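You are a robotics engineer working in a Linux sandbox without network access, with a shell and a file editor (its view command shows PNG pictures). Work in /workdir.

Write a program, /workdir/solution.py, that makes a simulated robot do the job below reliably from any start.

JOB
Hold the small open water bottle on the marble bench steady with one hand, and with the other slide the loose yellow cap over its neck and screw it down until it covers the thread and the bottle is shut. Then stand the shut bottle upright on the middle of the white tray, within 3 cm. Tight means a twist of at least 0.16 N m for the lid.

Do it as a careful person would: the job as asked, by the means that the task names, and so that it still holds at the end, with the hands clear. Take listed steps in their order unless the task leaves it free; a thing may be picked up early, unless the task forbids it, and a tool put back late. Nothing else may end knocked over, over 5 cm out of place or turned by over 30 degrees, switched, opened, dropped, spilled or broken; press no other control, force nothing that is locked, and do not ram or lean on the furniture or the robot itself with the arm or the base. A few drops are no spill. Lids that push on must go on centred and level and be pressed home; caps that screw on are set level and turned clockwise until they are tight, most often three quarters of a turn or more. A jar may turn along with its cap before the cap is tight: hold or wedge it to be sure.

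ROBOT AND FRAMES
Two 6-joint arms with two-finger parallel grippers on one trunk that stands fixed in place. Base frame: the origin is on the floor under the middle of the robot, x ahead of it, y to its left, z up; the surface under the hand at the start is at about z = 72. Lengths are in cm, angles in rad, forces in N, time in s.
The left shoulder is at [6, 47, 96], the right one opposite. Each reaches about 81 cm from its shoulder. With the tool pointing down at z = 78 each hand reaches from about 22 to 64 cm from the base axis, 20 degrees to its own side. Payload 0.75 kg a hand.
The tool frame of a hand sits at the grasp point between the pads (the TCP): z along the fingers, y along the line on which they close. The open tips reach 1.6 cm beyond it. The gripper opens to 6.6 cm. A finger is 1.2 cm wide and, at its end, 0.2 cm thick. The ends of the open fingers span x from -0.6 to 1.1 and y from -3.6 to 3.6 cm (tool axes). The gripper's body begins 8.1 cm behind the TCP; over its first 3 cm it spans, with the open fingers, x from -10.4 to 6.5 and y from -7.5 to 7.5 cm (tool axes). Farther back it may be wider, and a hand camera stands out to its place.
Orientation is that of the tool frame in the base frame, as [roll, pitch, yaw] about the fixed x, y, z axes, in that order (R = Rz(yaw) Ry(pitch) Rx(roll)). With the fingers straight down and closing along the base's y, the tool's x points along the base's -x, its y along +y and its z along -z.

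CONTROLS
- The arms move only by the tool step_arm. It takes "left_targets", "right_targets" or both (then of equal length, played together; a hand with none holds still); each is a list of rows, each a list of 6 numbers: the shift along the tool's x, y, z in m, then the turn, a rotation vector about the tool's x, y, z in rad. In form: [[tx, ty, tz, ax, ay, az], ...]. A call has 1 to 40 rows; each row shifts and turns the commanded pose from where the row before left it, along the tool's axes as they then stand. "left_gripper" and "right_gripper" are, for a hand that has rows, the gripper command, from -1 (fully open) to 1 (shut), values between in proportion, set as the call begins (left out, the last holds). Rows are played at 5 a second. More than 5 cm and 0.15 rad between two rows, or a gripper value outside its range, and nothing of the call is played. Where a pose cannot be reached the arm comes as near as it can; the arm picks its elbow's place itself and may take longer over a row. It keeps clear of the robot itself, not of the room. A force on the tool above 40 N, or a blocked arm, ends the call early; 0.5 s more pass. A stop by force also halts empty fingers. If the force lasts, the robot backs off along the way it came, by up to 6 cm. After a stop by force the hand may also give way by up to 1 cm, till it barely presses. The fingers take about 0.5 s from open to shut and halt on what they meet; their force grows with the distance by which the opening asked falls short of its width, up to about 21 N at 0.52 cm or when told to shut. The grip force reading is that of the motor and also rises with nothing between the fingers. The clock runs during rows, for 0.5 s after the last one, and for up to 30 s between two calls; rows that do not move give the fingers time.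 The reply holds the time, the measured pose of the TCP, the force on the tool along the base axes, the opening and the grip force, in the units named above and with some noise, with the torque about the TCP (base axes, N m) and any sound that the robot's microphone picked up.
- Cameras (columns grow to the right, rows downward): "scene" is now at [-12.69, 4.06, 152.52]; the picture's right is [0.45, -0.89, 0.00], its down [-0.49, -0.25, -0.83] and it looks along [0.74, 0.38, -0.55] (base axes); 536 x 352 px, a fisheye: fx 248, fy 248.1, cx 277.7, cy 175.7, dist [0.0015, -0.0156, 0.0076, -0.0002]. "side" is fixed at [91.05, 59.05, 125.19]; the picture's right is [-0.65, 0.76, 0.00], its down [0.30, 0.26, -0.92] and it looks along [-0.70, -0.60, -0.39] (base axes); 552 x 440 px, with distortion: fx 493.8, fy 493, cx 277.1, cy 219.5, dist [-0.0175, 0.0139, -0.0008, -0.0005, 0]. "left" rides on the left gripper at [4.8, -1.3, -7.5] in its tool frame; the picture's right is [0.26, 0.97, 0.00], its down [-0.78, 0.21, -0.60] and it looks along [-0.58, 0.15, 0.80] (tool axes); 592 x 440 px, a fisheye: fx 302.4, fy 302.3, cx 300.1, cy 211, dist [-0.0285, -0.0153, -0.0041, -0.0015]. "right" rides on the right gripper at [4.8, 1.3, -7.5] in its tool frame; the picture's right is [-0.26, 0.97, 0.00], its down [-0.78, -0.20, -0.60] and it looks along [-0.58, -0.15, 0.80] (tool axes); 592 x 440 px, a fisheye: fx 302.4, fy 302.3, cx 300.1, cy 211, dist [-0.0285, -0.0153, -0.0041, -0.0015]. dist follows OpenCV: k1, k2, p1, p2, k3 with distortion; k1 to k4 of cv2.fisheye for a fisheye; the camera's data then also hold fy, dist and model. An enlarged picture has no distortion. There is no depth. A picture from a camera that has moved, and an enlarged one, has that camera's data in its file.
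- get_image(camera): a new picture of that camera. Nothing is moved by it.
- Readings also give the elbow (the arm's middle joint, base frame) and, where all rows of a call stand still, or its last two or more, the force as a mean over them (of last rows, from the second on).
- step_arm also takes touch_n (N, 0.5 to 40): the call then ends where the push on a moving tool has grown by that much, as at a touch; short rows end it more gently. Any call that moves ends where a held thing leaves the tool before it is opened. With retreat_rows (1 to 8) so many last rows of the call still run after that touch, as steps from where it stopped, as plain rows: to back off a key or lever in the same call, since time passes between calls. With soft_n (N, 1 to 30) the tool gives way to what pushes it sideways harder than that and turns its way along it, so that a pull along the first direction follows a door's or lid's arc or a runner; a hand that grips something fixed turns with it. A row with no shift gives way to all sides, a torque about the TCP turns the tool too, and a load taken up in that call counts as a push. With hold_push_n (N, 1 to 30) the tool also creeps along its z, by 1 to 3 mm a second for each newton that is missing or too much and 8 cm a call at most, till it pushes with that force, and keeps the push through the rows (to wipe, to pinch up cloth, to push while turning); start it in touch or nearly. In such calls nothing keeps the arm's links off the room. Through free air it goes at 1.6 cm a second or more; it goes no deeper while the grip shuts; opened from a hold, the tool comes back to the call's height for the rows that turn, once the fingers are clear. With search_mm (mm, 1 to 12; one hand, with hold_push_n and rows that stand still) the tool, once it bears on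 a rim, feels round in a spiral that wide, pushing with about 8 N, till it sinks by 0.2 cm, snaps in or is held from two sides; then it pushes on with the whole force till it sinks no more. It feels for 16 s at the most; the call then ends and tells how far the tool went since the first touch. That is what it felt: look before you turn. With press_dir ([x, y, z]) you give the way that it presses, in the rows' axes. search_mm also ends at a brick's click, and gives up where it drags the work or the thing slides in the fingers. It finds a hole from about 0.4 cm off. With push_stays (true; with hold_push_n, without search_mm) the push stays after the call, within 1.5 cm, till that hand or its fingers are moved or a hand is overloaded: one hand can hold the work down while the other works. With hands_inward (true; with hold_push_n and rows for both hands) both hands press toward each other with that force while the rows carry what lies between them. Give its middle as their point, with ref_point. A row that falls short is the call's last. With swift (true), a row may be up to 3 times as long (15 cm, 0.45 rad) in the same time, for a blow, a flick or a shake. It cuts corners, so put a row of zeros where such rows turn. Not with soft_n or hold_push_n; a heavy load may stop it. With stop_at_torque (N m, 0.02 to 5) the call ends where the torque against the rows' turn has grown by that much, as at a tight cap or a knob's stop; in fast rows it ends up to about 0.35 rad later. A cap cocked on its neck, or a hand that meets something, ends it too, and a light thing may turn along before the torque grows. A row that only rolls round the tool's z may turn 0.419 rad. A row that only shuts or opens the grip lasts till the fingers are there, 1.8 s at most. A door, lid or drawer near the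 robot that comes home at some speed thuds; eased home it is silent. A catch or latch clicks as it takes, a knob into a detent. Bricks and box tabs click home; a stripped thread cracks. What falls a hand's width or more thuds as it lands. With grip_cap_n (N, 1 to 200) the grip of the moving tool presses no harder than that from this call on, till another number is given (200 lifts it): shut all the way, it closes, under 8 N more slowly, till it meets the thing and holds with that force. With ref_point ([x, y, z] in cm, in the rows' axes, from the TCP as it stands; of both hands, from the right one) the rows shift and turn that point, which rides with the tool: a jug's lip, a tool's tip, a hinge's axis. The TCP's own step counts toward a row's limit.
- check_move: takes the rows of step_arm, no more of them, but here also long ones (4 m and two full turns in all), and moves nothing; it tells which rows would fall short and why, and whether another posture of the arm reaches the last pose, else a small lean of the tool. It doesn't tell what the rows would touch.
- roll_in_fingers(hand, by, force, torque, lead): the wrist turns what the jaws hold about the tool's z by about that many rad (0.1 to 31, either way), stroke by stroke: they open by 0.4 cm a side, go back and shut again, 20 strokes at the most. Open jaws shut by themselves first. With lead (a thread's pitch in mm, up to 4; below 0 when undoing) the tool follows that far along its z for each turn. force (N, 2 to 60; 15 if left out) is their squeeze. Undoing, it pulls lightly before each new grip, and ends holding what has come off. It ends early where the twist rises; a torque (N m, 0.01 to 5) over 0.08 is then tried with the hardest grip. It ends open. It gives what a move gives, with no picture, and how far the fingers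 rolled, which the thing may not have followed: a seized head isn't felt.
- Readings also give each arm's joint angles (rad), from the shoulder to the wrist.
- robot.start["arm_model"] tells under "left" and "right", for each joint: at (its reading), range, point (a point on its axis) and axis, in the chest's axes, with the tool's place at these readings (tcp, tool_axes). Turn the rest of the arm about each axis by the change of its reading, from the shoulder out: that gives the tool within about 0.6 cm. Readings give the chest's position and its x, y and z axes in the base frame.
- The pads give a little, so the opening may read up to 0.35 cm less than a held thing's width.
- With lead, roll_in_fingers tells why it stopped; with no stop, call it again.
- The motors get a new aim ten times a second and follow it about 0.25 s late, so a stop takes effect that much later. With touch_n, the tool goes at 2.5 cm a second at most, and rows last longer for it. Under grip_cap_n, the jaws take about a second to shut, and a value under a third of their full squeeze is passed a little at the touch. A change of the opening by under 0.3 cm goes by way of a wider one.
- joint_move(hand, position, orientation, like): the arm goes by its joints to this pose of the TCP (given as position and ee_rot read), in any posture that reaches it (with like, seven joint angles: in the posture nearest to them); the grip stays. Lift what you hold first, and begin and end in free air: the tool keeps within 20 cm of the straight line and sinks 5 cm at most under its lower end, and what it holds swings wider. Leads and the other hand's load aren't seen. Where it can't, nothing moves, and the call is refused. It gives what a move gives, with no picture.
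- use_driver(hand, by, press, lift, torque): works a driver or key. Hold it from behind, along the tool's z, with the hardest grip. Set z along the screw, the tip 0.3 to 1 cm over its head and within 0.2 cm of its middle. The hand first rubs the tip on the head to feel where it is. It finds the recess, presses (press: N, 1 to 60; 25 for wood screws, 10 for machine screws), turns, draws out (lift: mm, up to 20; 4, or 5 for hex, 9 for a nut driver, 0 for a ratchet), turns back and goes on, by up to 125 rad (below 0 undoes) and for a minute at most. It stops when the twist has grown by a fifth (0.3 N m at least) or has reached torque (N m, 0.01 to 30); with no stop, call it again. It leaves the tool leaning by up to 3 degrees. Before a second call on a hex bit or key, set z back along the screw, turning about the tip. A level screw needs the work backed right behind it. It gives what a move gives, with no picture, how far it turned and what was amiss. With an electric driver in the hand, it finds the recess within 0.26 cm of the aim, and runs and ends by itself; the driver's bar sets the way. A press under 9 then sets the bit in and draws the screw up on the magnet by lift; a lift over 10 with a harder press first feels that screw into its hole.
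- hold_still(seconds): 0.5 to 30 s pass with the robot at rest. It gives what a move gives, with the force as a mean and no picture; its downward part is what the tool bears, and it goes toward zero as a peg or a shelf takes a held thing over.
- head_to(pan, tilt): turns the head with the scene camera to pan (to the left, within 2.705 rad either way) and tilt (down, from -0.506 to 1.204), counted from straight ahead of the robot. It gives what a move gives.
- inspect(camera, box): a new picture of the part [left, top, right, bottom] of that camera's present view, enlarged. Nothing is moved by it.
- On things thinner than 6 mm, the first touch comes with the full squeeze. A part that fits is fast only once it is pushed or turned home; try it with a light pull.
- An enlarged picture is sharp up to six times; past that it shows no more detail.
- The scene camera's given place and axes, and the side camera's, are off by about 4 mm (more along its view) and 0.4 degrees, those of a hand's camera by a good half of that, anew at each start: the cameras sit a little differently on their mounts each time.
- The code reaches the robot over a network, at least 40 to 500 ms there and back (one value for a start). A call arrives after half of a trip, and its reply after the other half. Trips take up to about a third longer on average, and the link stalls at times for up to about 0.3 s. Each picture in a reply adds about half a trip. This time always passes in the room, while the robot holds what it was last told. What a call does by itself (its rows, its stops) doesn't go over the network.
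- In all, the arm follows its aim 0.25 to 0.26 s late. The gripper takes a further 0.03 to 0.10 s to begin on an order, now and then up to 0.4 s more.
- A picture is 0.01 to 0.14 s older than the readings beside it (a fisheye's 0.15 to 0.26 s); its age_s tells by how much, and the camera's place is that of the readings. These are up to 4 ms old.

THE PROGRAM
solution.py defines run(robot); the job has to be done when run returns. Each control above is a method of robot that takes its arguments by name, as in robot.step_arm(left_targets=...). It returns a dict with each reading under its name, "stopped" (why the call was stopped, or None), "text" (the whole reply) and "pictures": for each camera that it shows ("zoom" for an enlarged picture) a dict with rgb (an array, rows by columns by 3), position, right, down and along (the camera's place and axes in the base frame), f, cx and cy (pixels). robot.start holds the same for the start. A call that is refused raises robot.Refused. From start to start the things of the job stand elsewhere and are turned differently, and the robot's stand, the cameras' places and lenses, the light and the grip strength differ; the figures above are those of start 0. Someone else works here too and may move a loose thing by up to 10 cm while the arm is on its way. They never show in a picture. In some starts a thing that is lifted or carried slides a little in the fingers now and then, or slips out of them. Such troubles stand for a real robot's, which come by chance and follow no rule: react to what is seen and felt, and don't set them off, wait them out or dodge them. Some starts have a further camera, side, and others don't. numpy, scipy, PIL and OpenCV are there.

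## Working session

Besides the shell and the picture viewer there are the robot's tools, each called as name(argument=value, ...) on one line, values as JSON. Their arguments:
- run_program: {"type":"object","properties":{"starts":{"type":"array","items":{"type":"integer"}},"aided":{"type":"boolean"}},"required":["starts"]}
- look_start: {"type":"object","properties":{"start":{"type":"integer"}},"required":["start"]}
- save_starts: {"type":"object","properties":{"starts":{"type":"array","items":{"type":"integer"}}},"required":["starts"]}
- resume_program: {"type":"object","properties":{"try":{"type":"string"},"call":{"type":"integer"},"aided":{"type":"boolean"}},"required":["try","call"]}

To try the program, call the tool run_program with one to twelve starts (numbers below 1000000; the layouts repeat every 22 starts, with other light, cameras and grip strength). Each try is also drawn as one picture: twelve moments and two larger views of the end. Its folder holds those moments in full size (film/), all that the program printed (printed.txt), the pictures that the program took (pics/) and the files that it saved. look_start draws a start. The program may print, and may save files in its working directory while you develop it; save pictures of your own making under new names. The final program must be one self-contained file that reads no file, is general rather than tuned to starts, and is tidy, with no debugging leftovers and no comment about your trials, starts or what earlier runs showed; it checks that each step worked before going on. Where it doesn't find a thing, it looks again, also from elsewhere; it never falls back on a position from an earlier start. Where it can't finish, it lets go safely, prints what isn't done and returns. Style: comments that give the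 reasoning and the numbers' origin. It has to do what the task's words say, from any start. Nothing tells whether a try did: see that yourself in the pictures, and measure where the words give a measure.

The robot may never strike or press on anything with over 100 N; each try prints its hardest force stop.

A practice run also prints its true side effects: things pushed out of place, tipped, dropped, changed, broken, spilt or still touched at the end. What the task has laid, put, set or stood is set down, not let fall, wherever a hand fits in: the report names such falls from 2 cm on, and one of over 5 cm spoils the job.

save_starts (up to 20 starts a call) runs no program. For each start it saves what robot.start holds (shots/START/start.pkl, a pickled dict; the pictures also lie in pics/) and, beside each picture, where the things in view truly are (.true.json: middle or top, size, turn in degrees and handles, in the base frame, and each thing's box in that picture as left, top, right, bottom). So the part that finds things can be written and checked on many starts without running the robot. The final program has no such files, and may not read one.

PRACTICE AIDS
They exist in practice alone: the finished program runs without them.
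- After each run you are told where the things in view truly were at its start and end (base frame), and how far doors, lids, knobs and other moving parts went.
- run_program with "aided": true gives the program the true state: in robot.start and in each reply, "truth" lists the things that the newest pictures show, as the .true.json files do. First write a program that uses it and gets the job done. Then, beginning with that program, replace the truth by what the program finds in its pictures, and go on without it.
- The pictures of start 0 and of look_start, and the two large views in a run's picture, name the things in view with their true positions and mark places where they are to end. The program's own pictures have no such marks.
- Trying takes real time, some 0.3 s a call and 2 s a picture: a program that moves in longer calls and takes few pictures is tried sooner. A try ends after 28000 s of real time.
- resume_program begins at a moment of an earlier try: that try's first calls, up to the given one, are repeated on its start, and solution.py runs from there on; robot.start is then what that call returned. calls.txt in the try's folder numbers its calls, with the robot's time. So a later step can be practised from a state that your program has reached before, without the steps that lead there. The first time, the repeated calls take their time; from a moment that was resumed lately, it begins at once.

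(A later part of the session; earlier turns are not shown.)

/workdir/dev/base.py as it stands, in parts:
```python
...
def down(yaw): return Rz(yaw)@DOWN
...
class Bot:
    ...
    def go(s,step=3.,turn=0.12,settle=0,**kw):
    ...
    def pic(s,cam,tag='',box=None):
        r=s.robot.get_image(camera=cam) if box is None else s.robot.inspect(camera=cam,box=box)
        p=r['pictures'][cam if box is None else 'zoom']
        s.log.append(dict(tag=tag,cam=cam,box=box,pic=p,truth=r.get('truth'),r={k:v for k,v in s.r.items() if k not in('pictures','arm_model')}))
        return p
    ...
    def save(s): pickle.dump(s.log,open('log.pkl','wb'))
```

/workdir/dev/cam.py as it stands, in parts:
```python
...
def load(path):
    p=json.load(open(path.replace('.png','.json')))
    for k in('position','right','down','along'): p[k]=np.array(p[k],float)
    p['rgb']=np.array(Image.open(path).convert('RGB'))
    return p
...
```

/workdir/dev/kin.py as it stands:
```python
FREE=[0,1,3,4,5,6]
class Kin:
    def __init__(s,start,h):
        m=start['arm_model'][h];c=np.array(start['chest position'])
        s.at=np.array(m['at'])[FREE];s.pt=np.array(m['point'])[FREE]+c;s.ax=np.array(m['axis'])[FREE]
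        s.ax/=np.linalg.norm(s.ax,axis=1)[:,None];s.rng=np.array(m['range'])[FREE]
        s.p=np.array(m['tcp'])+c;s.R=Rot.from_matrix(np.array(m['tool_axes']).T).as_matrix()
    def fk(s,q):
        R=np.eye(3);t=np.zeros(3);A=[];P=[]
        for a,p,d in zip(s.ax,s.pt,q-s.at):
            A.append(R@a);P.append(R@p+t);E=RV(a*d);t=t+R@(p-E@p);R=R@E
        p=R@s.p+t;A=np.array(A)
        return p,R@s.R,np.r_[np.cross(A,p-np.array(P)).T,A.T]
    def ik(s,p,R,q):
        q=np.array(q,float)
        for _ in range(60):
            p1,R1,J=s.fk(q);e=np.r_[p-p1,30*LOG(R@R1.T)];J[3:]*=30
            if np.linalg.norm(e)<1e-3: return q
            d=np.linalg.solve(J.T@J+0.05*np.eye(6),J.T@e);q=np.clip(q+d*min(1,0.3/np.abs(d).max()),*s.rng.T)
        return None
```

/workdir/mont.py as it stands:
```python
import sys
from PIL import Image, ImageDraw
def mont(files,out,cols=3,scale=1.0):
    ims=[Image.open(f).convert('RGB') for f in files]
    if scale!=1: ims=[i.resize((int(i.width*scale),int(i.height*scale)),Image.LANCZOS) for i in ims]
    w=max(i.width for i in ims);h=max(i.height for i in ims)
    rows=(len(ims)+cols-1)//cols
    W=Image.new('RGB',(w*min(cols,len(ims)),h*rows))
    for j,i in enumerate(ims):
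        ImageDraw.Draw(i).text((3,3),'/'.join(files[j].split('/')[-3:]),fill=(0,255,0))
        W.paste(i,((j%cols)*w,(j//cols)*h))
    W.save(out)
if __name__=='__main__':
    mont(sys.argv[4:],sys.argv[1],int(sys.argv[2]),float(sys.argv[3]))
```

run_program(starts=[0,1,2], aided=true)

```text
start 0: the program ran to its end; ended at 69 s after 62 calls; force stops 0; side effects: none; picture: runs/005_start0/film.png
truly, at the start (base frame, cm): still water bottle middle [36.8, -11.2, 82.6], turned 81.0 degrees; white tray middle [41.6, 23.5, 72.9], turned 94.0 degrees; lid middle [39.0, -20.0, 72.6], turned -90.0 degrees; flask lid middle [72.5, -0.9, 101.2], turned -87.0 degrees
truly, at the end (base frame, cm): still water bottle middle [36.8, -11.2, 82.6], turned 81.0 degrees; white tray middle [41.6, 23.5, 72.9], turned 94.0 degrees; lid middle [39.0, -20.0, 72.6], turned -90.0 degrees; flask lid middle [72.5, -0.9, 101.2], turned -87.0 degrees; steel flask middle [72.6, -2.4, 86.6], turned -87.0 degrees
jm left t 5.3 p [ 27.11   9.97 100.02] err [ 0.11 -0.03  0.02] rot err [-0.06  0.5   0.11] F [0.9, -2.8, 8.9] T [0.24, 0.23, 0.08] w 6.6 0.1
[ 1.06  0.04  2.56  0.01 -1.03 -0.01] [ 1.06  0.04  2.56  0.01 -1.02  0.  ]

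start 1: the program ran to its end; ended at 80 s after 62 calls; force stops 0; side effects: none; picture: runs/005_start1/film.png
truly, at the start (base frame, cm): still water bottle middle [52.4, -7.5, 82.6], turned -152.0 degrees; white tray middle [47.2, 25.3, 72.9], turned 90.0 degrees; lid middle [39.0, -20.0, 72.6], turned -90.0 degrees; flask lid middle [72.5, -0.9, 101.2], turned -87.0 degrees; steel flask middle [72.6, -2.4, 86.6], turned -87.0 degrees
truly, at the end (base frame, cm): still water bottle middle [52.4, -7.5, 82.6], turned -152.0 degrees; white tray middle [47.2, 25.3, 72.9], turned 90.0 degrees; lid middle [39.0, -20.0, 72.6], turned -90.0 degrees; flask lid middle [72.5, -0.9, 101.2], turned -87.0 degrees; steel flask middle [72.6, -2.4, 86.6], turned -87.0 degrees
jm left t 6.2 p [27.06  9.94 99.9 ] err [ 0.06 -0.06 -0.1 ] rot err [0.11 0.49 0.28] F [3.8, -3.7, 8.6] T [0.42, 0.23, -0.08] w 6.59 0.1
[ 1.06  0.04  2.56  0.01 -1.03 -0.01] [ 1.06  0.04  2.56  0.02 -1.02 -0.  ]

start 2: the program ran to its end; ended at 74 s after 62 calls; force stops 0; side effects: none; picture: runs/005_start2/film.png
truly, at the start (base frame, cm): still water bottle middle [54.1, -11.1, 82.6], turned 97.0 degrees; white tray middle [37.4, 21.8, 72.9], turned -122.0 degrees; lid middle [39.0, -20.0, 72.6], turned -90.0 degrees; flask lid middle [72.5, -0.9, 101.2], turned -87.0 degrees; steel flask middle [72.6, -2.4, 86.6], turned -87.0 degrees
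truly, at the end (base frame, cm): still water bottle middle [54.1, -11.1, 82.6], turned 97.0 degrees; white tray middle [37.4, 21.8, 72.9], turned -122.0 degrees; lid middle [39.0, -20.0, 72.6], turned -90.0 degrees; flask lid middle [72.5, -0.9, 101.2], turned -87.0 degrees; steel flask middle [72.6, -2.4, 86.6], turned -87.0 degrees
jm left t 5.8 p [27.1   9.99 99.86] err [ 0.1  -0.01 -0.14] rot err [0.27 0.56 0.05] F [0.9, -2.1, 6.8] T [0.24, 0.25, 0.1] w 6.61 0.1
[ 1.06  0.04  2.56  0.01 -1.03 -0.01] [ 1.06  0.04  2.56  0.01 -1.02  0.  ]
```

```bash
cd /workdir/dev; python3 - <<'E'
import pickle,numpy as np
np.set_printoptions(precision=1,suppress=True,linewidth=200)
for s in range(3):
    o=pickle.load(open(f'../runs/005_start{s}/fr.pkl','rb'))
    for h in('left','right'):
        qc=np.array([x[1] for x in o if x[0]==h]);qm=np.array([x[2] for x in o if x[0]==h]);qr=np.array([x[3] for x in o if x[0]==h])
        lag=(qc-qm)[1:]*1000;d=np.diff(qm,axis=0)*1000
        print(s,h,'ik-read',(qm-qr).mean(0)*1000,(qm-qr).std(0)*1000)
        for j in range(6):
            f=lambda m:f'{lag[m,j].mean():6.1f}+-{lag[m,j].std():4.1f} ({m.sum():2d})' if m.sum() else ' '*17
            print('   j',j,'big+',f(d[:,j]>40),'small+',f((d[:,j]>3)&(d[:,j]<=40)),'small-',f((d[:,j]<-3)&(d[:,j]>=-40)),'big-',f(d[:,j]<-40))
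E
```

```text
0 left ik-read [ 0.1  0.4 -0.7  0.2  0.4  0. ] [1.  0.8 0.7 2.  1.3 1. ]
   j 0 big+    4.1+- 2.6 ( 8) small+    2.3+- 3.0 (16) small-   -4.2+- 4.3 (14) big-   -2.5+- 3.0 (10)
   j 1 big+   -1.2+- 3.9 ( 8) small+   -3.2+- 3.2 (11) small-  -34.0+- 3.2 ( 8) big-  -36.2+- 3.1 (11)
   j 2 big+    2.4+- 2.5 (10) small+    2.3+- 2.8 (14) small-  -13.6+- 2.5 (11) big-  -13.4+- 3.6 ( 8)
   j 3 big+    1.8+- 6.8 (12) small+    2.1+- 5.4 (15) small-   -3.6+- 4.8 (13) big-   -2.4+- 8.2 (14)
   j 4 big+    1.5+- 4.8 (15) small+    0.7+- 7.5 (11) small-   -4.5+- 6.2 (13) big-   -4.3+- 4.0 (16)
   j 5 big+    5.1+- 4.3 (15) small+    4.9+- 2.1 (11) small-   -3.6+- 4.6 (15) big-   -3.4+- 3.7 (12)
0 right ik-read [-0.2  0.  -0.1  0.1  0.3 -0. ] [0.7 0.8 0.9 0.8 1.  0.9]
   j 0 big+    3.3+- 1.9 ( 9) small+    2.9+- 2.6 (16) small-   -1.2+- 1.4 (13) big-   -2.8+- 2.2 ( 9)
   j 1 big+   12.0+- 2.0 ( 8) small+    9.6+- 2.7 (13) small-  -18.5+- 3.3 (10) big-  -15.7+- 1.7 ( 9)
   j 2 big+    5.7+- 3.8 (13) small+    8.7+- 4.0 (11) small-   -5.9+- 3.8 (11) big-   -9.5+- 3.2 (14)
   j 3 big+    0.5+- 2.0 ( 9) small+   -0.0+- 2.0 (16) small-   -4.0+- 1.6 (19) big-   -5.1+- 3.4 ( 8)
   j 4 big+    4.4+- 3.7 (13) small+    3.4+- 4.5 (12) small-   -4.4+- 4.1 (13) big-   -2.9+- 3.0 (14)
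   j 5 big+    5.9+- 2.3 ( 9) small+    4.4+- 3.0 (14) small-   -2.0+- 3.4 (18) big-   -2.8+- 2.1 ( 9)
1 left ik-read [ 0.1  0.1  0.2  0.1 -0.1 -0.3] [0.9 0.7 0.7 2.  1.  1.2]
   j 0 big+    2.3+- 3.2 ( 7) small+    2.1+- 2.5 (18) small-   -2.2+- 3.1 (15) big-   -3.7+- 3.4 (12)
   j 1 big+   -1.9+- 3.4 ( 8) small+   -0.9+- 2.8 (10) small-  -32.3+- 3.6 ( 7) big-  -32.2+- 3.1 (11)
   j 2 big+    2.3+- 1.6 ( 8) small+    2.7+- 2.1 (15) small-  -15.0+- 1.9 (12) big-  -16.4+- 2.0 ( 8)
   j 3 big+    1.3+- 4.6 (14) small+    5.1+- 4.4 (15) small-    0.9+- 5.6 (13) big-   -5.1+- 5.0 (14)
   j 4 big+    1.9+- 3.7 (15) small+    1.1+- 5.5 (13) small-  -10.2+- 5.6 (15) big-   -6.1+- 4.8 (13)
   j 5 big+    3.1+- 3.0 (16) small+    3.6+- 5.1 (11) small-   -3.2+- 3.3 (15) big-   -4.2+- 3.3 (11)
1 right ik-read [-0.4  0.   0.5  0.1 -0.7 -0.5] [0.9 0.7 0.7 1.  0.9 1.1]
   j 0 big+    5.6+- 2.0 ( 9) small+    7.6+- 1.7 (16) small-    3.2+- 2.5 (12) big-    1.7+- 2.2 (10)
   j 1 big+   15.8+- 1.4 ( 8) small+   12.0+- 8.3 ( 9) small-  -20.2+- 2.9 ( 8) big-  -19.7+- 2.2 ( 8)
   j 2 big+    5.0+- 3.7 (13) small+    3.2+- 4.2 (12) small-   -8.7+- 3.9 (15) big-  -10.9+- 3.4 (14)
   j 3 big+   -5.2+- 2.1 ( 9) small+   -6.9+- 2.1 (16) small-  -11.1+- 2.0 (17) big-  -10.4+- 2.2 ( 9)
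   j 4 big+    4.7+- 2.8 (13) small+    5.4+- 2.5 (14) small-   -2.4+- 3.4 (16) big-   -2.7+- 2.8 (12)
   j 5 big+    7.9+- 3.1 ( 9) small+    8.1+- 4.0 (16) small-    4.3+- 2.7 (17) big-    0.4+- 2.6 ( 9)
2 left ik-read [-0.3 -0.5  0.9  0.1 -0.4 -0. ] [1.  0.8 0.7 2.  1.1 1.1]
   j 0 big+    2.1+- 2.8 ( 8) small+    2.0+- 2.2 (17) small-   -2.7+- 3.1 (15) big-   -2.9+- 3.5 (12)
   j 1 big+   -3.2+- 4.4 ( 8) small+   -2.7+- 2.8 (13) small-  -31.8+- 3.7 ( 6) big-  -31.2+- 3.1 (12)
   j 2 big+    3.3+- 1.4 (11) small+    1.4+- 1.5 (12) small-  -11.4+- 2.2 (13) big-  -11.8+- 2.0 ( 8)
   j 3 big+    0.9+- 5.2 (12) small+    0.2+- 3.8 (18) small-   -1.4+- 4.4 (12) big-   -2.7+- 5.9 (14)
   j 4 big+    0.6+- 4.7 (16) small+   -0.3+- 2.8 (10) small-   -7.2+- 4.4 (13) big-   -5.4+- 5.3 (15)
   j 5 big+    5.1+- 3.6 (16) small+    1.9+- 3.4 (12) small-   -2.7+- 2.6 (18) big-   -2.9+- 2.2 (11)
2 right ik-read [ 0.7 -0.3  0.1 -0.1  0.3  0.9] [0.7 0.7 0.9 0.8 1.  1. ]
   j 0 big+    6.8+- 2.8 ( 9) small+    6.1+- 2.8 (16) small-   -0.5+- 1.6 (11) big-    1.6+- 3.3 (10)
   j 1 big+   12.4+- 2.5 ( 8) small+   10.8+- 3.3 (10) small-  -21.4+- 4.0 (10) big-  -19.2+- 4.1 ( 7)
   j 2 big+    5.4+- 3.5 (13) small+    5.6+- 2.4 (12) small-   -6.6+- 2.4 (13) big-   -9.0+- 3.7 (15)
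   j 3 big+   -5.7+- 2.7 ( 9) small+   -5.2+- 2.1 (16) small-   -9.3+- 1.7 (20) big-  -10.7+- 2.7 ( 8)
   j 4 big+    5.4+- 3.8 (14) small+    4.9+- 3.3 (12) small-   -2.6+- 2.2 (15) big-   -2.4+- 3.5 (12)
   j 5 big+    8.6+- 4.7 ( 9) small+    6.7+- 3.6 (16) small-    4.3+- 3.4 (16) big-    1.8+- 3.6 ( 9)
```

```bash
cd /workdir/dev; python3 - <<'E'
from cam import *
np.set_printoptions(precision=2,suppress=True,linewidth=200)
tiles=[]
for i in range(0,40):
    s=pickle.load(open(f'../shots/{i}/start.pkl','rb'))
    out=[]
    for c in('scene','right','left'):
        p=s['pictures'][c]
        for t in json.load(open(f'../shots/{i}/pics/000_{c}.true.json'))['things']:
            if t['name']=='lid' and 'box' in t:
                b=t['box'];u,v=(b[0]+b[2])//2,(b[1]+b[3])//2
                if not(12<u<p['rgb'].shape[1]-12 and 12<v<p['rgb'].shape[0]-12): continue
                col=p['rgb'][v-1:v+2,u-1:u+2].reshape(-1,3).mean(0)
                bg=np.median(p['rgb'][max(v-30,0):v+30,max(u-30,0):u+30].reshape(-1,3),0)
                if col.sum()<200 or col[2]/col[0]>.5: continue
                out.append(f"{c[0]} {col.round()} bg {bg} b/r {col[2]/col[0]:.2f} {bg[2]/bg[0]:.2f} g/r {col[1]/col[0]:.2f} {bg[1]/bg[0]:.2f}")
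    print(i,' | '.join(out[:2]))
E
```

```text
0 s [182. 141.  31.] bg [136. 116.  78.] b/r 0.17 0.57 g/r 0.78 0.85 | r [210. 167.  28.] bg [163. 143.  88.] b/r 0.13 0.54 g/r 0.80 0.88
1 s [155. 123.  27.] bg [116. 100.  64.] b/r 0.18 0.55 g/r 0.79 0.86 | r [218. 171.  31.] bg [172. 147.  92.] b/r 0.14 0.53 g/r 0.78 0.85
2 s [179. 142.  28.] bg [137. 119.  77.] b/r 0.16 0.56 g/r 0.80 0.87 | r [189. 152.  26.] bg [150. 132.  83.] b/r 0.14 0.55 g/r 0.81 0.88
3 s [168. 128.  27.] bg [136. 113.  69.] b/r 0.16 0.51 g/r 0.77 0.83 | r [216. 177.  30.] bg [176. 157.  98.] b/r 0.14 0.56 g/r 0.82 0.89
4 s [154. 136.  31.] bg [122. 119.  80.] b/r 0.20 0.66 g/r 0.88 0.98 | r [240. 204.  38.] bg [200. 182. 116.] b/r 0.16 0.58 g/r 0.85 0.91
5 s [165. 130.  29.] bg [127. 109.  70.] b/r 0.18 0.55 g/r 0.79 0.86 | r [200. 166.  30.] bg [158. 143.  93.] b/r 0.15 0.59 g/r 0.83 0.91
6 s [183. 141.  32.] bg [145. 122.  77.] b/r 0.17 0.53 g/r 0.77 0.84 | r [164. 137.  24.] bg [128. 118.  77.] b/r 0.15 0.60 g/r 0.84 0.92
7 s [166. 132.  33.] bg [128. 111.  74.] b/r 0.20 0.58 g/r 0.79 0.87 | r [208. 168.  31.] bg [165. 144.  95.] b/r 0.15 0.58 g/r 0.81 0.87
8 r [171. 136.  23.] bg [127. 111.  69.] b/r 0.13 0.54 g/r 0.80 0.87
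9 s [199. 157.  38.] bg [156. 133.  91.] b/r 0.19 0.58 g/r 0.79 0.85 | r [197. 161.  31.] bg [158. 137.  88.] b/r 0.16 0.56 g/r 0.82 0.87
10 s [192. 155.  40.] bg [155. 136.  92.] b/r 0.21 0.59 g/r 0.81 0.88 | r [230. 197.  45.] bg [197. 178. 122.] b/r 0.20 0.62 g/r 0.86 0.90
11 s [198. 157.  36.] bg [154. 133.  88.] b/r 0.18 0.57 g/r 0.79 0.86 | r [241. 190.  34.] bg [193. 164. 100.] b/r 0.14 0.52 g/r 0.79 0.85
12 s [170. 133.  29.] bg [129. 112.  76.] b/r 0.17 0.59 g/r 0.78 0.87 | r [170. 137.  24.] bg [132. 117.  73.] b/r 0.14 0.55 g/r 0.80 0.89
13 s [162. 130.  31.] bg [128. 111.  73.] b/r 0.19 0.57 g/r 0.80 0.87 | r [184. 142.  23.] bg [141. 120.  73.] b/r 0.12 0.52 g/r 0.77 0.85
14 s [184. 146.  31.] bg [146. 126.  80.] b/r 0.17 0.55 g/r 0.79 0.86 | r [189. 154.  26.] bg [151. 132.  81.] b/r 0.14 0.54 g/r 0.81 0.87
15 s [149. 109.  22.] bg [119.  95.  61.] b/r 0.15 0.51 g/r 0.73 0.80 | r [202. 152.  26.] bg [156. 129.  80.] b/r 0.13 0.51 g/r 0.75 0.83
16 s [230. 190.  41.] bg [178. 160. 106.] b/r 0.18 0.60 g/r 0.82 0.90 | r [228. 183.  30.] bg [181. 155.  94.] b/r 0.13 0.52 g/r 0.81 0.86
17 s [217. 180.  41.] bg [180. 160. 106.] b/r 0.19 0.59 g/r 0.83 0.89 | r [190. 163.  29.] bg [155. 142.  88.] b/r 0.15 0.57 g/r 0.86 0.92
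18 r [210. 174.  36.] bg [162. 147.  95.] b/r 0.17 0.59 g/r 0.83 0.91 | l [222. 196.  37.] bg [164. 156. 101.] b/r 0.17 0.62 g/r 0.88 0.95
19 s [168. 133.  29.] bg [129. 111.  70.] b/r 0.18 0.54 g/r 0.79 0.86 | r [200. 153.  24.] bg [156. 131.  78.] b/r 0.12 0.50 g/r 0.76 0.84
20 r [172. 127.  19.] bg [134. 111.  68.] b/r 0.11 0.51 g/r 0.74 0.83 | l [180. 137.  20.] bg [140. 122.  80.] b/r 0.11 0.57 g/r 0.76 0.87
21 s [162. 129.  30.] bg [126. 110.  74.] b/r 0.19 0.59 g/r 0.80 0.87 | r [178. 144.  24.] bg [134. 120.  75.] b/r 0.13 0.56 g/r 0.80 0.90
22 s [151. 125.  31.] bg [116. 107.  73.] b/r 0.21 0.63 g/r 0.83 0.92 | r [205. 158.  26.] bg [155. 132.  80.] b/r 0.13 0.52 g/r 0.77 0.85
23 s [186. 146.  33.] bg [148. 127.  76.] b/r 0.18 0.51 g/r 0.79 0.86 | r [204. 169.  27.] bg [166. 146.  88.] b/r 0.13 0.53 g/r 0.83 0.88
24 s [178. 144.  35.] bg [139. 122.  80.] b/r 0.19 0.58 g/r 0.81 0.88 | r [195. 158.  28.] bg [153. 137.  89.] b/r 0.15 0.58 g/r 0.81 0.90
25 s [161. 131.  29.] bg [118. 105.  69.] b/r 0.18 0.58 g/r 0.81 0.89 | r [224. 181.  35.] bg [177.  157.5 102. ] b/r 0.16 0.58 g/r 0.81 0.89
26 s [175. 141.  34.] bg [131. 115.  75.] b/r 0.19 0.57 g/r 0.81 0.88 | r [194. 157.  25.] bg [155. 137.  84.] b/r 0.13 0.54 g/r 0.81 0.88
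27 s [179. 144.  31.] bg [135. 118.  77.] b/r 0.18 0.57 g/r 0.80 0.87 | r [212. 177.  33.] bg [169. 152.  98.] b/r 0.16 0.58 g/r 0.83 0.90
28 s [184. 145.  32.] bg [144. 123.  78.] b/r 0.18 0.54 g/r 0.79 0.85 | r [188. 153.  27.] bg [148. 132.  84.] b/r 0.14 0.57 g/r 0.81 0.89
29 s [169. 135.  34.] bg [128. 113.  73.] b/r 0.20 0.57 g/r 0.80 0.88 | r [202. 161.  27.] bg [155. 136.  83.] b/r 0.14 0.54 g/r 0.80 0.88
30 r [194. 154.  29.] bg [137. 122.  79.] b/r 0.15 0.58 g/r 0.80 0.89 | l [220. 175.  30.] bg [155. 133.  85.] b/r 0.14 0.55 g/r 0.80 0.86
31 s [156. 118.  26.] bg [118.  98.  62.] b/r 0.17 0.53 g/r 0.75 0.83 | r [201. 160.  29.] bg [160. 140.  88.] b/r 0.14 0.55 g/r 0.80 0.88
32 s [173. 136.  30.] bg [132. 114.  74.] b/r 0.18 0.56 g/r 0.79 0.86 | r [208. 166.  29.] bg [164. 142.  88.] b/r 0.14 0.54 g/r 0.80 0.87
33 s [159. 133.  34.] bg [125. 115.  83.] b/r 0.22 0.66 g/r 0.84 0.92 | r [186. 151.  29.] bg [143. 127.  82.] b/r 0.16 0.57 g/r 0.81 0.89
34 s [183. 149.  35.] bg [139. 122.  82.] b/r 0.19 0.59 g/r 0.81 0.88 | r [204. 172.  35.] bg [165. 147.  98.] b/r 0.17 0.59 g/r 0.84 0.89
35 s [149. 119.  27.] bg [122. 105.  67.] b/r 0.18 0.55 g/r 0.80 0.86 | r [222. 173.  29.] bg [177. 153.  93.] b/r 0.13 0.53 g/r 0.78 0.86
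36 s [196. 155.  31.] bg [153. 131.  82.] b/r 0.16 0.54 g/r 0.79 0.86 | r [219. 174.  29.] bg [173. 146.  88.] b/r 0.13 0.51 g/r 0.79 0.84
37 s [155. 125.  28.] bg [113.  99.  67.] b/r 0.18 0.59 g/r 0.80 0.88 | r [197. 159.  32.] bg [150. 135.  90.] b/r 0.16 0.60 g/r 0.81 0.90
38 s [198. 154.  36.] bg [156. 133.  90.] b/r 0.18 0.58 g/r 0.78 0.85 | r [234. 185.  34.] bg [186. 155.  96.] b/r 0.15 0.52 g/r 0.79 0.83
39 s [200. 159.  38.] bg [173. 149. 100.] b/r 0.19 0.58 g/r 0.80 0.86 | r [232. 181.  31.] bg [192. 159.  96.] b/r 0.13 0.50 g/r 0.78 0.83
```

```bash
cd /workdir; cat > dev/e3.py <<'E'
def run(robot):
    b=Bot(robot);K={h:Kin(robot.start,h) for h in('left','right')}
    def jm(h,p,R,q0):
        q=K[h].ik(np.array(p,float),R,q0);like=[float(x) for x in np.insert(q,2,0)]
        b.r=robot.joint_move(hand=h,position=[float(x) for x in p],orientation=[float(x) for x in Rot.from_matrix(R).as_euler('xyz')],like=like);b.cmd[h]=(np.array(p,float),R)
    b.go(right=([28,-42,110],down(0)),left=([22,42,110],down(0)),step=4)
    b.r=robot.head_to(pan=0,tilt=0.85)
    b.pic('scene')
    p=b.log[-1]['pic']
    for box in([110,90,290,270],[250,90,430,270]): b.pic('scene',box=box)
    t=[t for t in b.log[-1]['truth']+b.log[-2]['truth'] if t['name']=='still water bottle'][0]
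    d=np.array(t['centre'])+[0,0,2]-p['position'];d=np.array([d@p['right'],d@p['down'],d@p['along']])
    r=np.hypot(d[0],d[1]);th=np.arctan2(r,d[2]);u=p['cx']+p['f']*th*d[0]/r;v=p['cy']+p['f']*th*d[1]/r
    b.pic('scene',box=[int(u-40),int(v-40),int(u+40),int(v+40)])
    b.save()
E
cat dev/base.py dev/kin.py dev/e3.py > solution.py
```

```text
(no output)
```

run_program(starts=[0,1,2,3,4,5,6,7,8,9,10,11], aided=true)

```text
start 0: the program ran to its end; ended at 4 s after 6 calls; force stops 0; side effects: none; picture: runs/006_start0/film.png
truly, at the start (base frame, cm): still water bottle middle [36.8, -11.2, 82.6], turned 81.0 degrees; white tray middle [41.6, 23.5, 72.9], turned 94.0 degrees; lid middle [39.0, -20.0, 72.6], turned -90.0 degrees; flask lid middle [72.5, -0.9, 101.2], turned -87.0 degrees
truly, at the end (base frame, cm): still water bottle middle [36.8, -11.2, 82.6], turned 81.0 degrees; white tray middle [41.6, 23.5, 72.9], turned 94.0 degrees; lid middle [39.0, -20.0, 72.6], turned -90.0 degrees

start 1: the program ran to its end; ended at 5 s after 6 calls; force stops 0; side effects: none; picture: runs/006_start1/film.png
truly, at the start (base frame, cm): still water bottle middle [52.4, -7.5, 82.6], turned -152.0 degrees; white tray middle [47.2, 25.3, 72.9], turned 90.0 degrees; lid middle [39.0, -20.0, 72.6], turned -90.0 degrees; flask lid middle [72.5, -0.9, 101.2], turned -87.0 degrees; steel flask middle [72.6, -2.4, 86.6], turned -87.0 degrees
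truly, at the end (base frame, cm): still water bottle middle [52.4, -7.5, 82.6], turned -152.0 degrees; white tray middle [47.2, 25.3, 72.9], turned 90.0 degrees; lid middle [39.0, -20.0, 72.6], turned -90.0 degrees

start 2: the program ran to its end; ended at 5 s after 6 calls; force stops 0; side effects: none; picture: runs/006_start2/film.png
truly, at the start (base frame, cm): still water bottle middle [54.1, -11.1, 82.6], turned 97.0 degrees; white tray middle [37.4, 21.8, 72.9], turned -122.0 degrees; lid middle [39.0, -20.0, 72.6], turned -90.0 degrees; flask lid middle [72.5, -0.9, 101.2], turned -87.0 degrees; steel flask middle [72.6, -2.4, 86.6], turned -87.0 degrees
truly, at the end (base frame, cm): still water bottle middle [54.1, -11.1, 82.6], turned 97.0 degrees; white tray middle [37.4, 21.8, 72.9], turned -122.0 degrees; lid middle [39.0, -20.0, 72.6], turned -90.0 degrees

start 3: the program ran to its end; ended at 4 s after 6 calls; force stops 0; side effects: none; picture: runs/006_start3/film.png
truly, at the start (base frame, cm): still water bottle middle [33.4, -5.2, 82.6], turned 165.0 degrees; white tray middle [37.4, 16.8, 72.9], turned 11.0 degrees; lid middle [39.0, -20.0, 72.6], turned -90.0 degrees
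truly, at the end (base frame, cm): still water bottle middle [33.4, -5.2, 82.6], turned 165.0 degrees; white tray middle [37.4, 16.8, 72.9], turned 11.0 degrees; lid middle [39.0, -20.0, 72.6], turned -90.0 degrees

start 4: the program ran to its end; ended at 4 s after 6 calls; force stops 0; side effects: none; picture: runs/006_start4/film.png
truly, at the start (base frame, cm): still water bottle middle [39.9, -3.2, 82.6], turned 169.0 degrees; white tray middle [43.1, 24.1, 72.9], turned -140.0 degrees; lid middle [39.0, -20.0, 72.6], turned -90.0 degrees; flask lid middle [72.5, -0.9, 101.2], turned -87.0 degrees
truly, at the end (base frame, cm): still water bottle middle [39.9, -3.2, 82.6], turned 169.0 degrees; white tray middle [43.1, 24.1, 72.9], turned -140.0 degrees; lid middle [39.0, -20.0, 72.6], turned -90.0 degrees

start 5: the program ran to its end; ended at 7 s after 6 calls; force stops 0; side effects: none; picture: runs/006_start5/film.png
truly, at the start (base frame, cm): still water bottle middle [31.8, -5.5, 82.6], turned -34.0 degrees; white tray middle [40.3, 22.3, 72.9], turned 30.0 degrees; lid middle [39.0, -20.0, 72.6], turned -90.0 degrees; flask lid middle [72.5, -0.9, 101.2], turned -87.0 degrees; steel flask middle [72.6, -2.4, 86.6], turned -87.0 degrees
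truly, at the end (base frame, cm): still water bottle middle [31.8, -5.5, 82.6], turned -34.0 degrees; white tray middle [40.3, 22.3, 72.9], turned 30.0 degrees; lid middle [39.0, -20.0, 72.6], turned -90.0 degrees

start 6: the program ran to its end; ended at 7 s after 6 calls; force stops 0; side effects: none; picture: runs/006_start6/film.png
truly, at the start (base frame, cm): still water bottle middle [41.7, -12.6, 82.6], turned 177.0 degrees; white tray middle [35.8, 11.0, 72.9], turned -120.0 degrees; lid middle [39.0, -25.0, 72.6], turned -90.0 degrees; flask lid middle [72.5, -5.9, 101.2], turned -87.0 degrees; steel flask middle [72.6, -7.4, 86.6], turned -87.0 degrees
truly, at the end (base frame, cm): still water bottle middle [41.7, -12.6, 82.6], turned 177.0 degrees; white tray middle [35.8, 11.0, 72.9], turned -120.0 degrees; lid middle [39.0, -25.0, 72.6], turned -90.0 degrees

start 7: the program ran to its end; ended at 6 s after 6 calls; force stops 0; side effects: none; picture: runs/006_start7/film.png
truly, at the start (base frame, cm): still water bottle middle [41.1, -9.4, 82.6], turned -122.0 degrees; white tray middle [44.9, 16.5, 72.9], turned -127.0 degrees; lid middle [39.0, -25.0, 72.6], turned -90.0 degrees
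truly, at the end (base frame, cm): still water bottle middle [41.1, -9.4, 82.6], turned -122.0 degrees; white tray middle [44.9, 16.5, 72.9], turned -127.0 degrees; lid middle [39.0, -25.0, 72.6], turned -90.0 degrees

start 8: the program ran to its end; ended at 6 s after 6 calls; force stops 0; side effects: none; picture: runs/006_start8/film.png
truly, at the start (base frame, cm): still water bottle middle [34.8, -19.0, 82.6], turned 133.0 degrees; white tray middle [40.3, 19.2, 72.9], turned -147.0 degrees; lid middle [44.0, -20.0, 72.6], turned -90.0 degrees
truly, at the end (base frame, cm): still water bottle middle [34.8, -19.0, 82.6], turned 133.0 degrees; white tray middle [40.3, 19.2, 72.9], turned -147.0 degrees

start 9: the program ran to its end; ended at 5 s after 6 calls; force stops 0; side effects: none; picture: runs/006_start9/film.png
truly, at the start (base frame, cm): still water bottle middle [41.4, -7.4, 82.6], turned 119.0 degrees; white tray middle [39.8, 16.4, 72.9], turned 98.0 degrees; lid middle [39.0, -25.0, 72.6], turned -90.0 degrees; flask lid middle [72.5, -5.9, 101.2], turned -87.0 degrees; steel flask middle [72.6, -7.5, 86.6], turned -87.0 degrees
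truly, at the end (base frame, cm): still water bottle middle [41.4, -7.4, 82.6], turned 119.0 degrees; white tray middle [39.8, 16.4, 72.9], turned 98.0 degrees; lid middle [39.0, -25.0, 72.6], turned -90.0 degrees

start 10: the program ran to its end; ended at 6 s after 6 calls; force stops 0; side effects: none; picture: runs/006_start10/film.png
truly, at the start (base frame, cm): still water bottle middle [47.7, -4.2, 82.6], turned 54.0 degrees; white tray middle [40.5, 34.1, 72.9], turned 20.0 degrees; lid middle [39.0, -20.0, 72.6], turned -90.0 degrees; flask lid middle [72.5, -0.9, 101.2], turned -87.0 degrees
truly, at the end (base frame, cm): still water bottle middle [47.7, -4.2, 82.6], turned 54.0 degrees; white tray middle [40.5, 34.1, 72.9], turned 20.0 degrees; lid middle [39.0, -20.0, 72.6], turned -90.0 degrees

start 11: the program ran to its end; ended at 8 s after 6 calls; force stops 0; side effects: none; picture: runs/006_start11/film.png
truly, at the start (base frame, cm): still water bottle middle [41.7, -10.2, 82.6], turned 142.0 degrees; white tray middle [47.3, 15.4, 72.9], turned 1.0 degrees; lid middle [44.0, -20.0, 72.6], turned -90.0 degrees; flask lid middle [77.5, -0.9, 101.2], turned -87.0 degrees
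truly, at the end (base frame, cm): still water bottle middle [41.7, -10.2, 82.6], turned 142.0 degrees; white tray middle [47.3, 15.4, 72.9], turned 1.0 degrees
```

run_program(starts=[12,13,14,15,16,17,18,19,20,21], aided=true)

```text
start 12: the program ran to its end; ended at 5 s after 6 calls; force stops 0; side effects: none; picture: runs/007_start12/film.png
truly, at the start (base frame, cm): still water bottle middle [39.3, -10.0, 82.6], turned 106.0 degrees; white tray middle [43.1, 12.7, 72.9], turned 111.0 degrees; lid middle [39.0, -20.0, 72.6], turned -90.0 degrees; flask lid middle [72.5, -0.9, 101.2], turned -87.0 degrees
truly, at the end (base frame, cm): still water bottle middle [39.3, -10.0, 82.6], turned 106.0 degrees; white tray middle [43.1, 12.7, 72.9], turned 111.0 degrees; lid middle [39.0, -20.0, 72.6], turned -90.0 degrees

start 13: the program ran to its end; ended at 6 s after 6 calls; force stops 0; side effects: none; picture: runs/007_start13/film.png
truly, at the start (base frame, cm): still water bottle middle [56.5, -10.8, 82.6], turned -90.0 degrees; white tray middle [33.2, 16.0, 72.9], turned -79.0 degrees; lid middle [39.0, -25.0, 72.6], turned -90.0 degrees; flask lid middle [72.5, -5.9, 101.2], turned -87.0 degrees; steel flask middle [72.6, -7.4, 86.6], turned -87.0 degrees
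truly, at the end (base frame, cm): still water bottle middle [56.5, -10.8, 82.6], turned -90.0 degrees; white tray middle [33.2, 16.0, 72.9], turned -79.0 degrees; lid middle [39.0, -25.0, 72.6], turned -90.0 degrees

start 14: the program ran to its end; ended at 5 s after 6 calls; force stops 0; side effects: none; picture: runs/007_start14/film.png
truly, at the start (base frame, cm): still water bottle middle [51.1, -7.0, 82.6], turned 1.0 degrees; white tray middle [34.6, 16.5, 72.9], turned -46.0 degrees; lid middle [39.0, -15.0, 72.6], turned -90.0 degrees
truly, at the end (base frame, cm): still water bottle middle [51.1, -7.0, 82.6], turned 1.0 degrees; white tray middle [34.6, 16.5, 72.9], turned -46.0 degrees

start 15: the program ran to its end; ended at 5 s after 6 calls; force stops 0; side effects: none; picture: runs/007_start15/film.png
truly, at the start (base frame, cm): still water bottle middle [40.4, -8.8, 82.6], turned -38.0 degrees; white tray middle [42.2, 18.0, 72.9], turned -24.0 degrees; lid middle [39.0, -20.0, 72.6], turned -90.0 degrees; flask lid middle [72.5, -0.9, 101.2], turned -87.0 degrees
truly, at the end (base frame, cm): still water bottle middle [40.4, -8.8, 82.6], turned -38.0 degrees; white tray middle [42.2, 18.0, 72.9], turned -24.0 degrees; lid middle [39.0, -20.0, 72.6], turned -90.0 degrees

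start 16: the program ran to its end; ended at 6 s after 6 calls; force stops 0; side effects: none; picture: runs/007_start16/film.png
truly, at the start (base frame, cm): still water bottle middle [35.2, -12.2, 82.6], turned 30.0 degrees; white tray middle [41.9, 13.0, 72.9], turned 72.0 degrees; lid middle [39.0, -20.0, 72.6], turned -90.0 degrees; flask lid middle [72.5, -0.9, 101.2], turned -87.0 degrees; steel flask middle [72.6, -2.4, 86.6], turned -87.0 degrees
truly, at the end (base frame, cm): still water bottle middle [35.2, -12.2, 82.6], turned 30.0 degrees; white tray middle [41.9, 13.0, 72.9], turned 72.0 degrees; lid middle [39.0, -20.0, 72.6], turned -90.0 degrees

start 17: the program ran to its end; ended at 4 s after 6 calls; force stops 0; side effects: none; picture: runs/007_start17/film.png
truly, at the start (base frame, cm): still water bottle middle [51.8, -14.9, 82.6], turned -43.0 degrees; white tray middle [46.7, 12.7, 72.9], turned 66.0 degrees; lid middle [44.0, -25.0, 72.6], turned -90.0 degrees
truly, at the end (base frame, cm): still water bottle middle [51.8, -14.9, 82.6], turned -43.0 degrees; white tray middle [46.7, 12.7, 72.9], turned 66.0 degrees; lid middle [44.0, -25.0, 72.6], turned -90.0 degrees

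start 18: the program ran to its end; ended at 5 s after 6 calls; force stops 0; side effects: none; picture: runs/007_start18/film.png
truly, at the start (base frame, cm): still water bottle middle [26.4, -16.4, 82.6], turned -117.0 degrees; white tray middle [34.1, 8.4, 72.9], turned 165.0 degrees; lid middle [39.0, -20.0, 72.6], turned -90.0 degrees; flask lid middle [72.5, -0.9, 101.2], turned -87.0 degrees
truly, at the end (base frame, cm): still water bottle middle [26.4, -16.4, 82.6], turned -117.0 degrees; white tray middle [34.1, 8.4, 72.9], turned 165.0 degrees; lid middle [39.0, -20.0, 72.6], turned -90.0 degrees

start 19: the program ran to its end; ended at 4 s after 6 calls; force stops 0; side effects: none; picture: runs/007_start19/film.png
truly, at the start (base frame, cm): still water bottle middle [49.7, -10.1, 82.6], turned -68.0 degrees; white tray middle [35.5, 23.2, 72.9], turned 60.0 degrees; lid middle [39.0, -25.0, 72.6], turned -90.0 degrees; flask lid middle [72.5, -5.9, 101.2], turned -87.0 degrees; steel flask middle [72.6, -7.4, 86.6], turned -87.0 degrees
truly, at the end (base frame, cm): still water bottle middle [49.7, -10.1, 82.6], turned -68.0 degrees; white tray middle [35.5, 23.2, 72.9], turned 60.0 degrees; lid middle [39.0, -25.0, 72.6], turned -90.0 degrees

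start 20: the program ran to its end; ended at 4 s after 6 calls; force stops 0; side effects: none; picture: runs/007_start20/film.png
truly, at the start (base frame, cm): still water bottle middle [32.1, -10.4, 82.6], turned -167.0 degrees; white tray middle [40.7, 28.4, 72.9], turned 5.0 degrees; lid middle [39.0, -15.0, 72.6], turned -90.0 degrees; flask lid middle [72.5, 4.1, 101.2], turned -87.0 degrees; steel flask middle [72.6, 2.6, 86.6], turned -87.0 degrees
truly, at the end (base frame, cm): still water bottle middle [32.1, -10.4, 82.6], turned -167.0 degrees; white tray middle [40.7, 28.4, 72.9], turned 5.0 degrees

start 21: the program ran to its end; ended at 7 s after 6 calls; force stops 0; side effects: none; picture: runs/007_start21/film.png
truly, at the start (base frame, cm): still water bottle middle [39.2, -9.1, 82.6], turned -125.0 degrees; white tray middle [34.1, 17.5, 72.9], turned 155.0 degrees; lid middle [39.0, -20.0, 72.6], turned -90.0 degrees; flask lid middle [72.5, -0.9, 101.2], turned -87.0 degrees
truly, at the end (base frame, cm): still water bottle middle [39.2, -9.1, 82.6], turned -125.0 degrees; white tray middle [34.1, 17.5, 72.9], turned 155.0 degrees; lid middle [39.0, -20.0, 72.6], turned -90.0 degrees
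```

```bash
cd /workdir; python3 mont.py /tmp/m.png 4 0.7 runs/00[67]_start{0,1,2,8,13,18,20,10}/pics/*_zoom.png 2>/dev/null || python3 mont.py /tmp/m.png 6 0.55 $(for s in 0 2 8 10 13 18 20 6; do ls runs/00[67]_start$s/pics/*_zoom.png; done)
```

```text
(no output)
```

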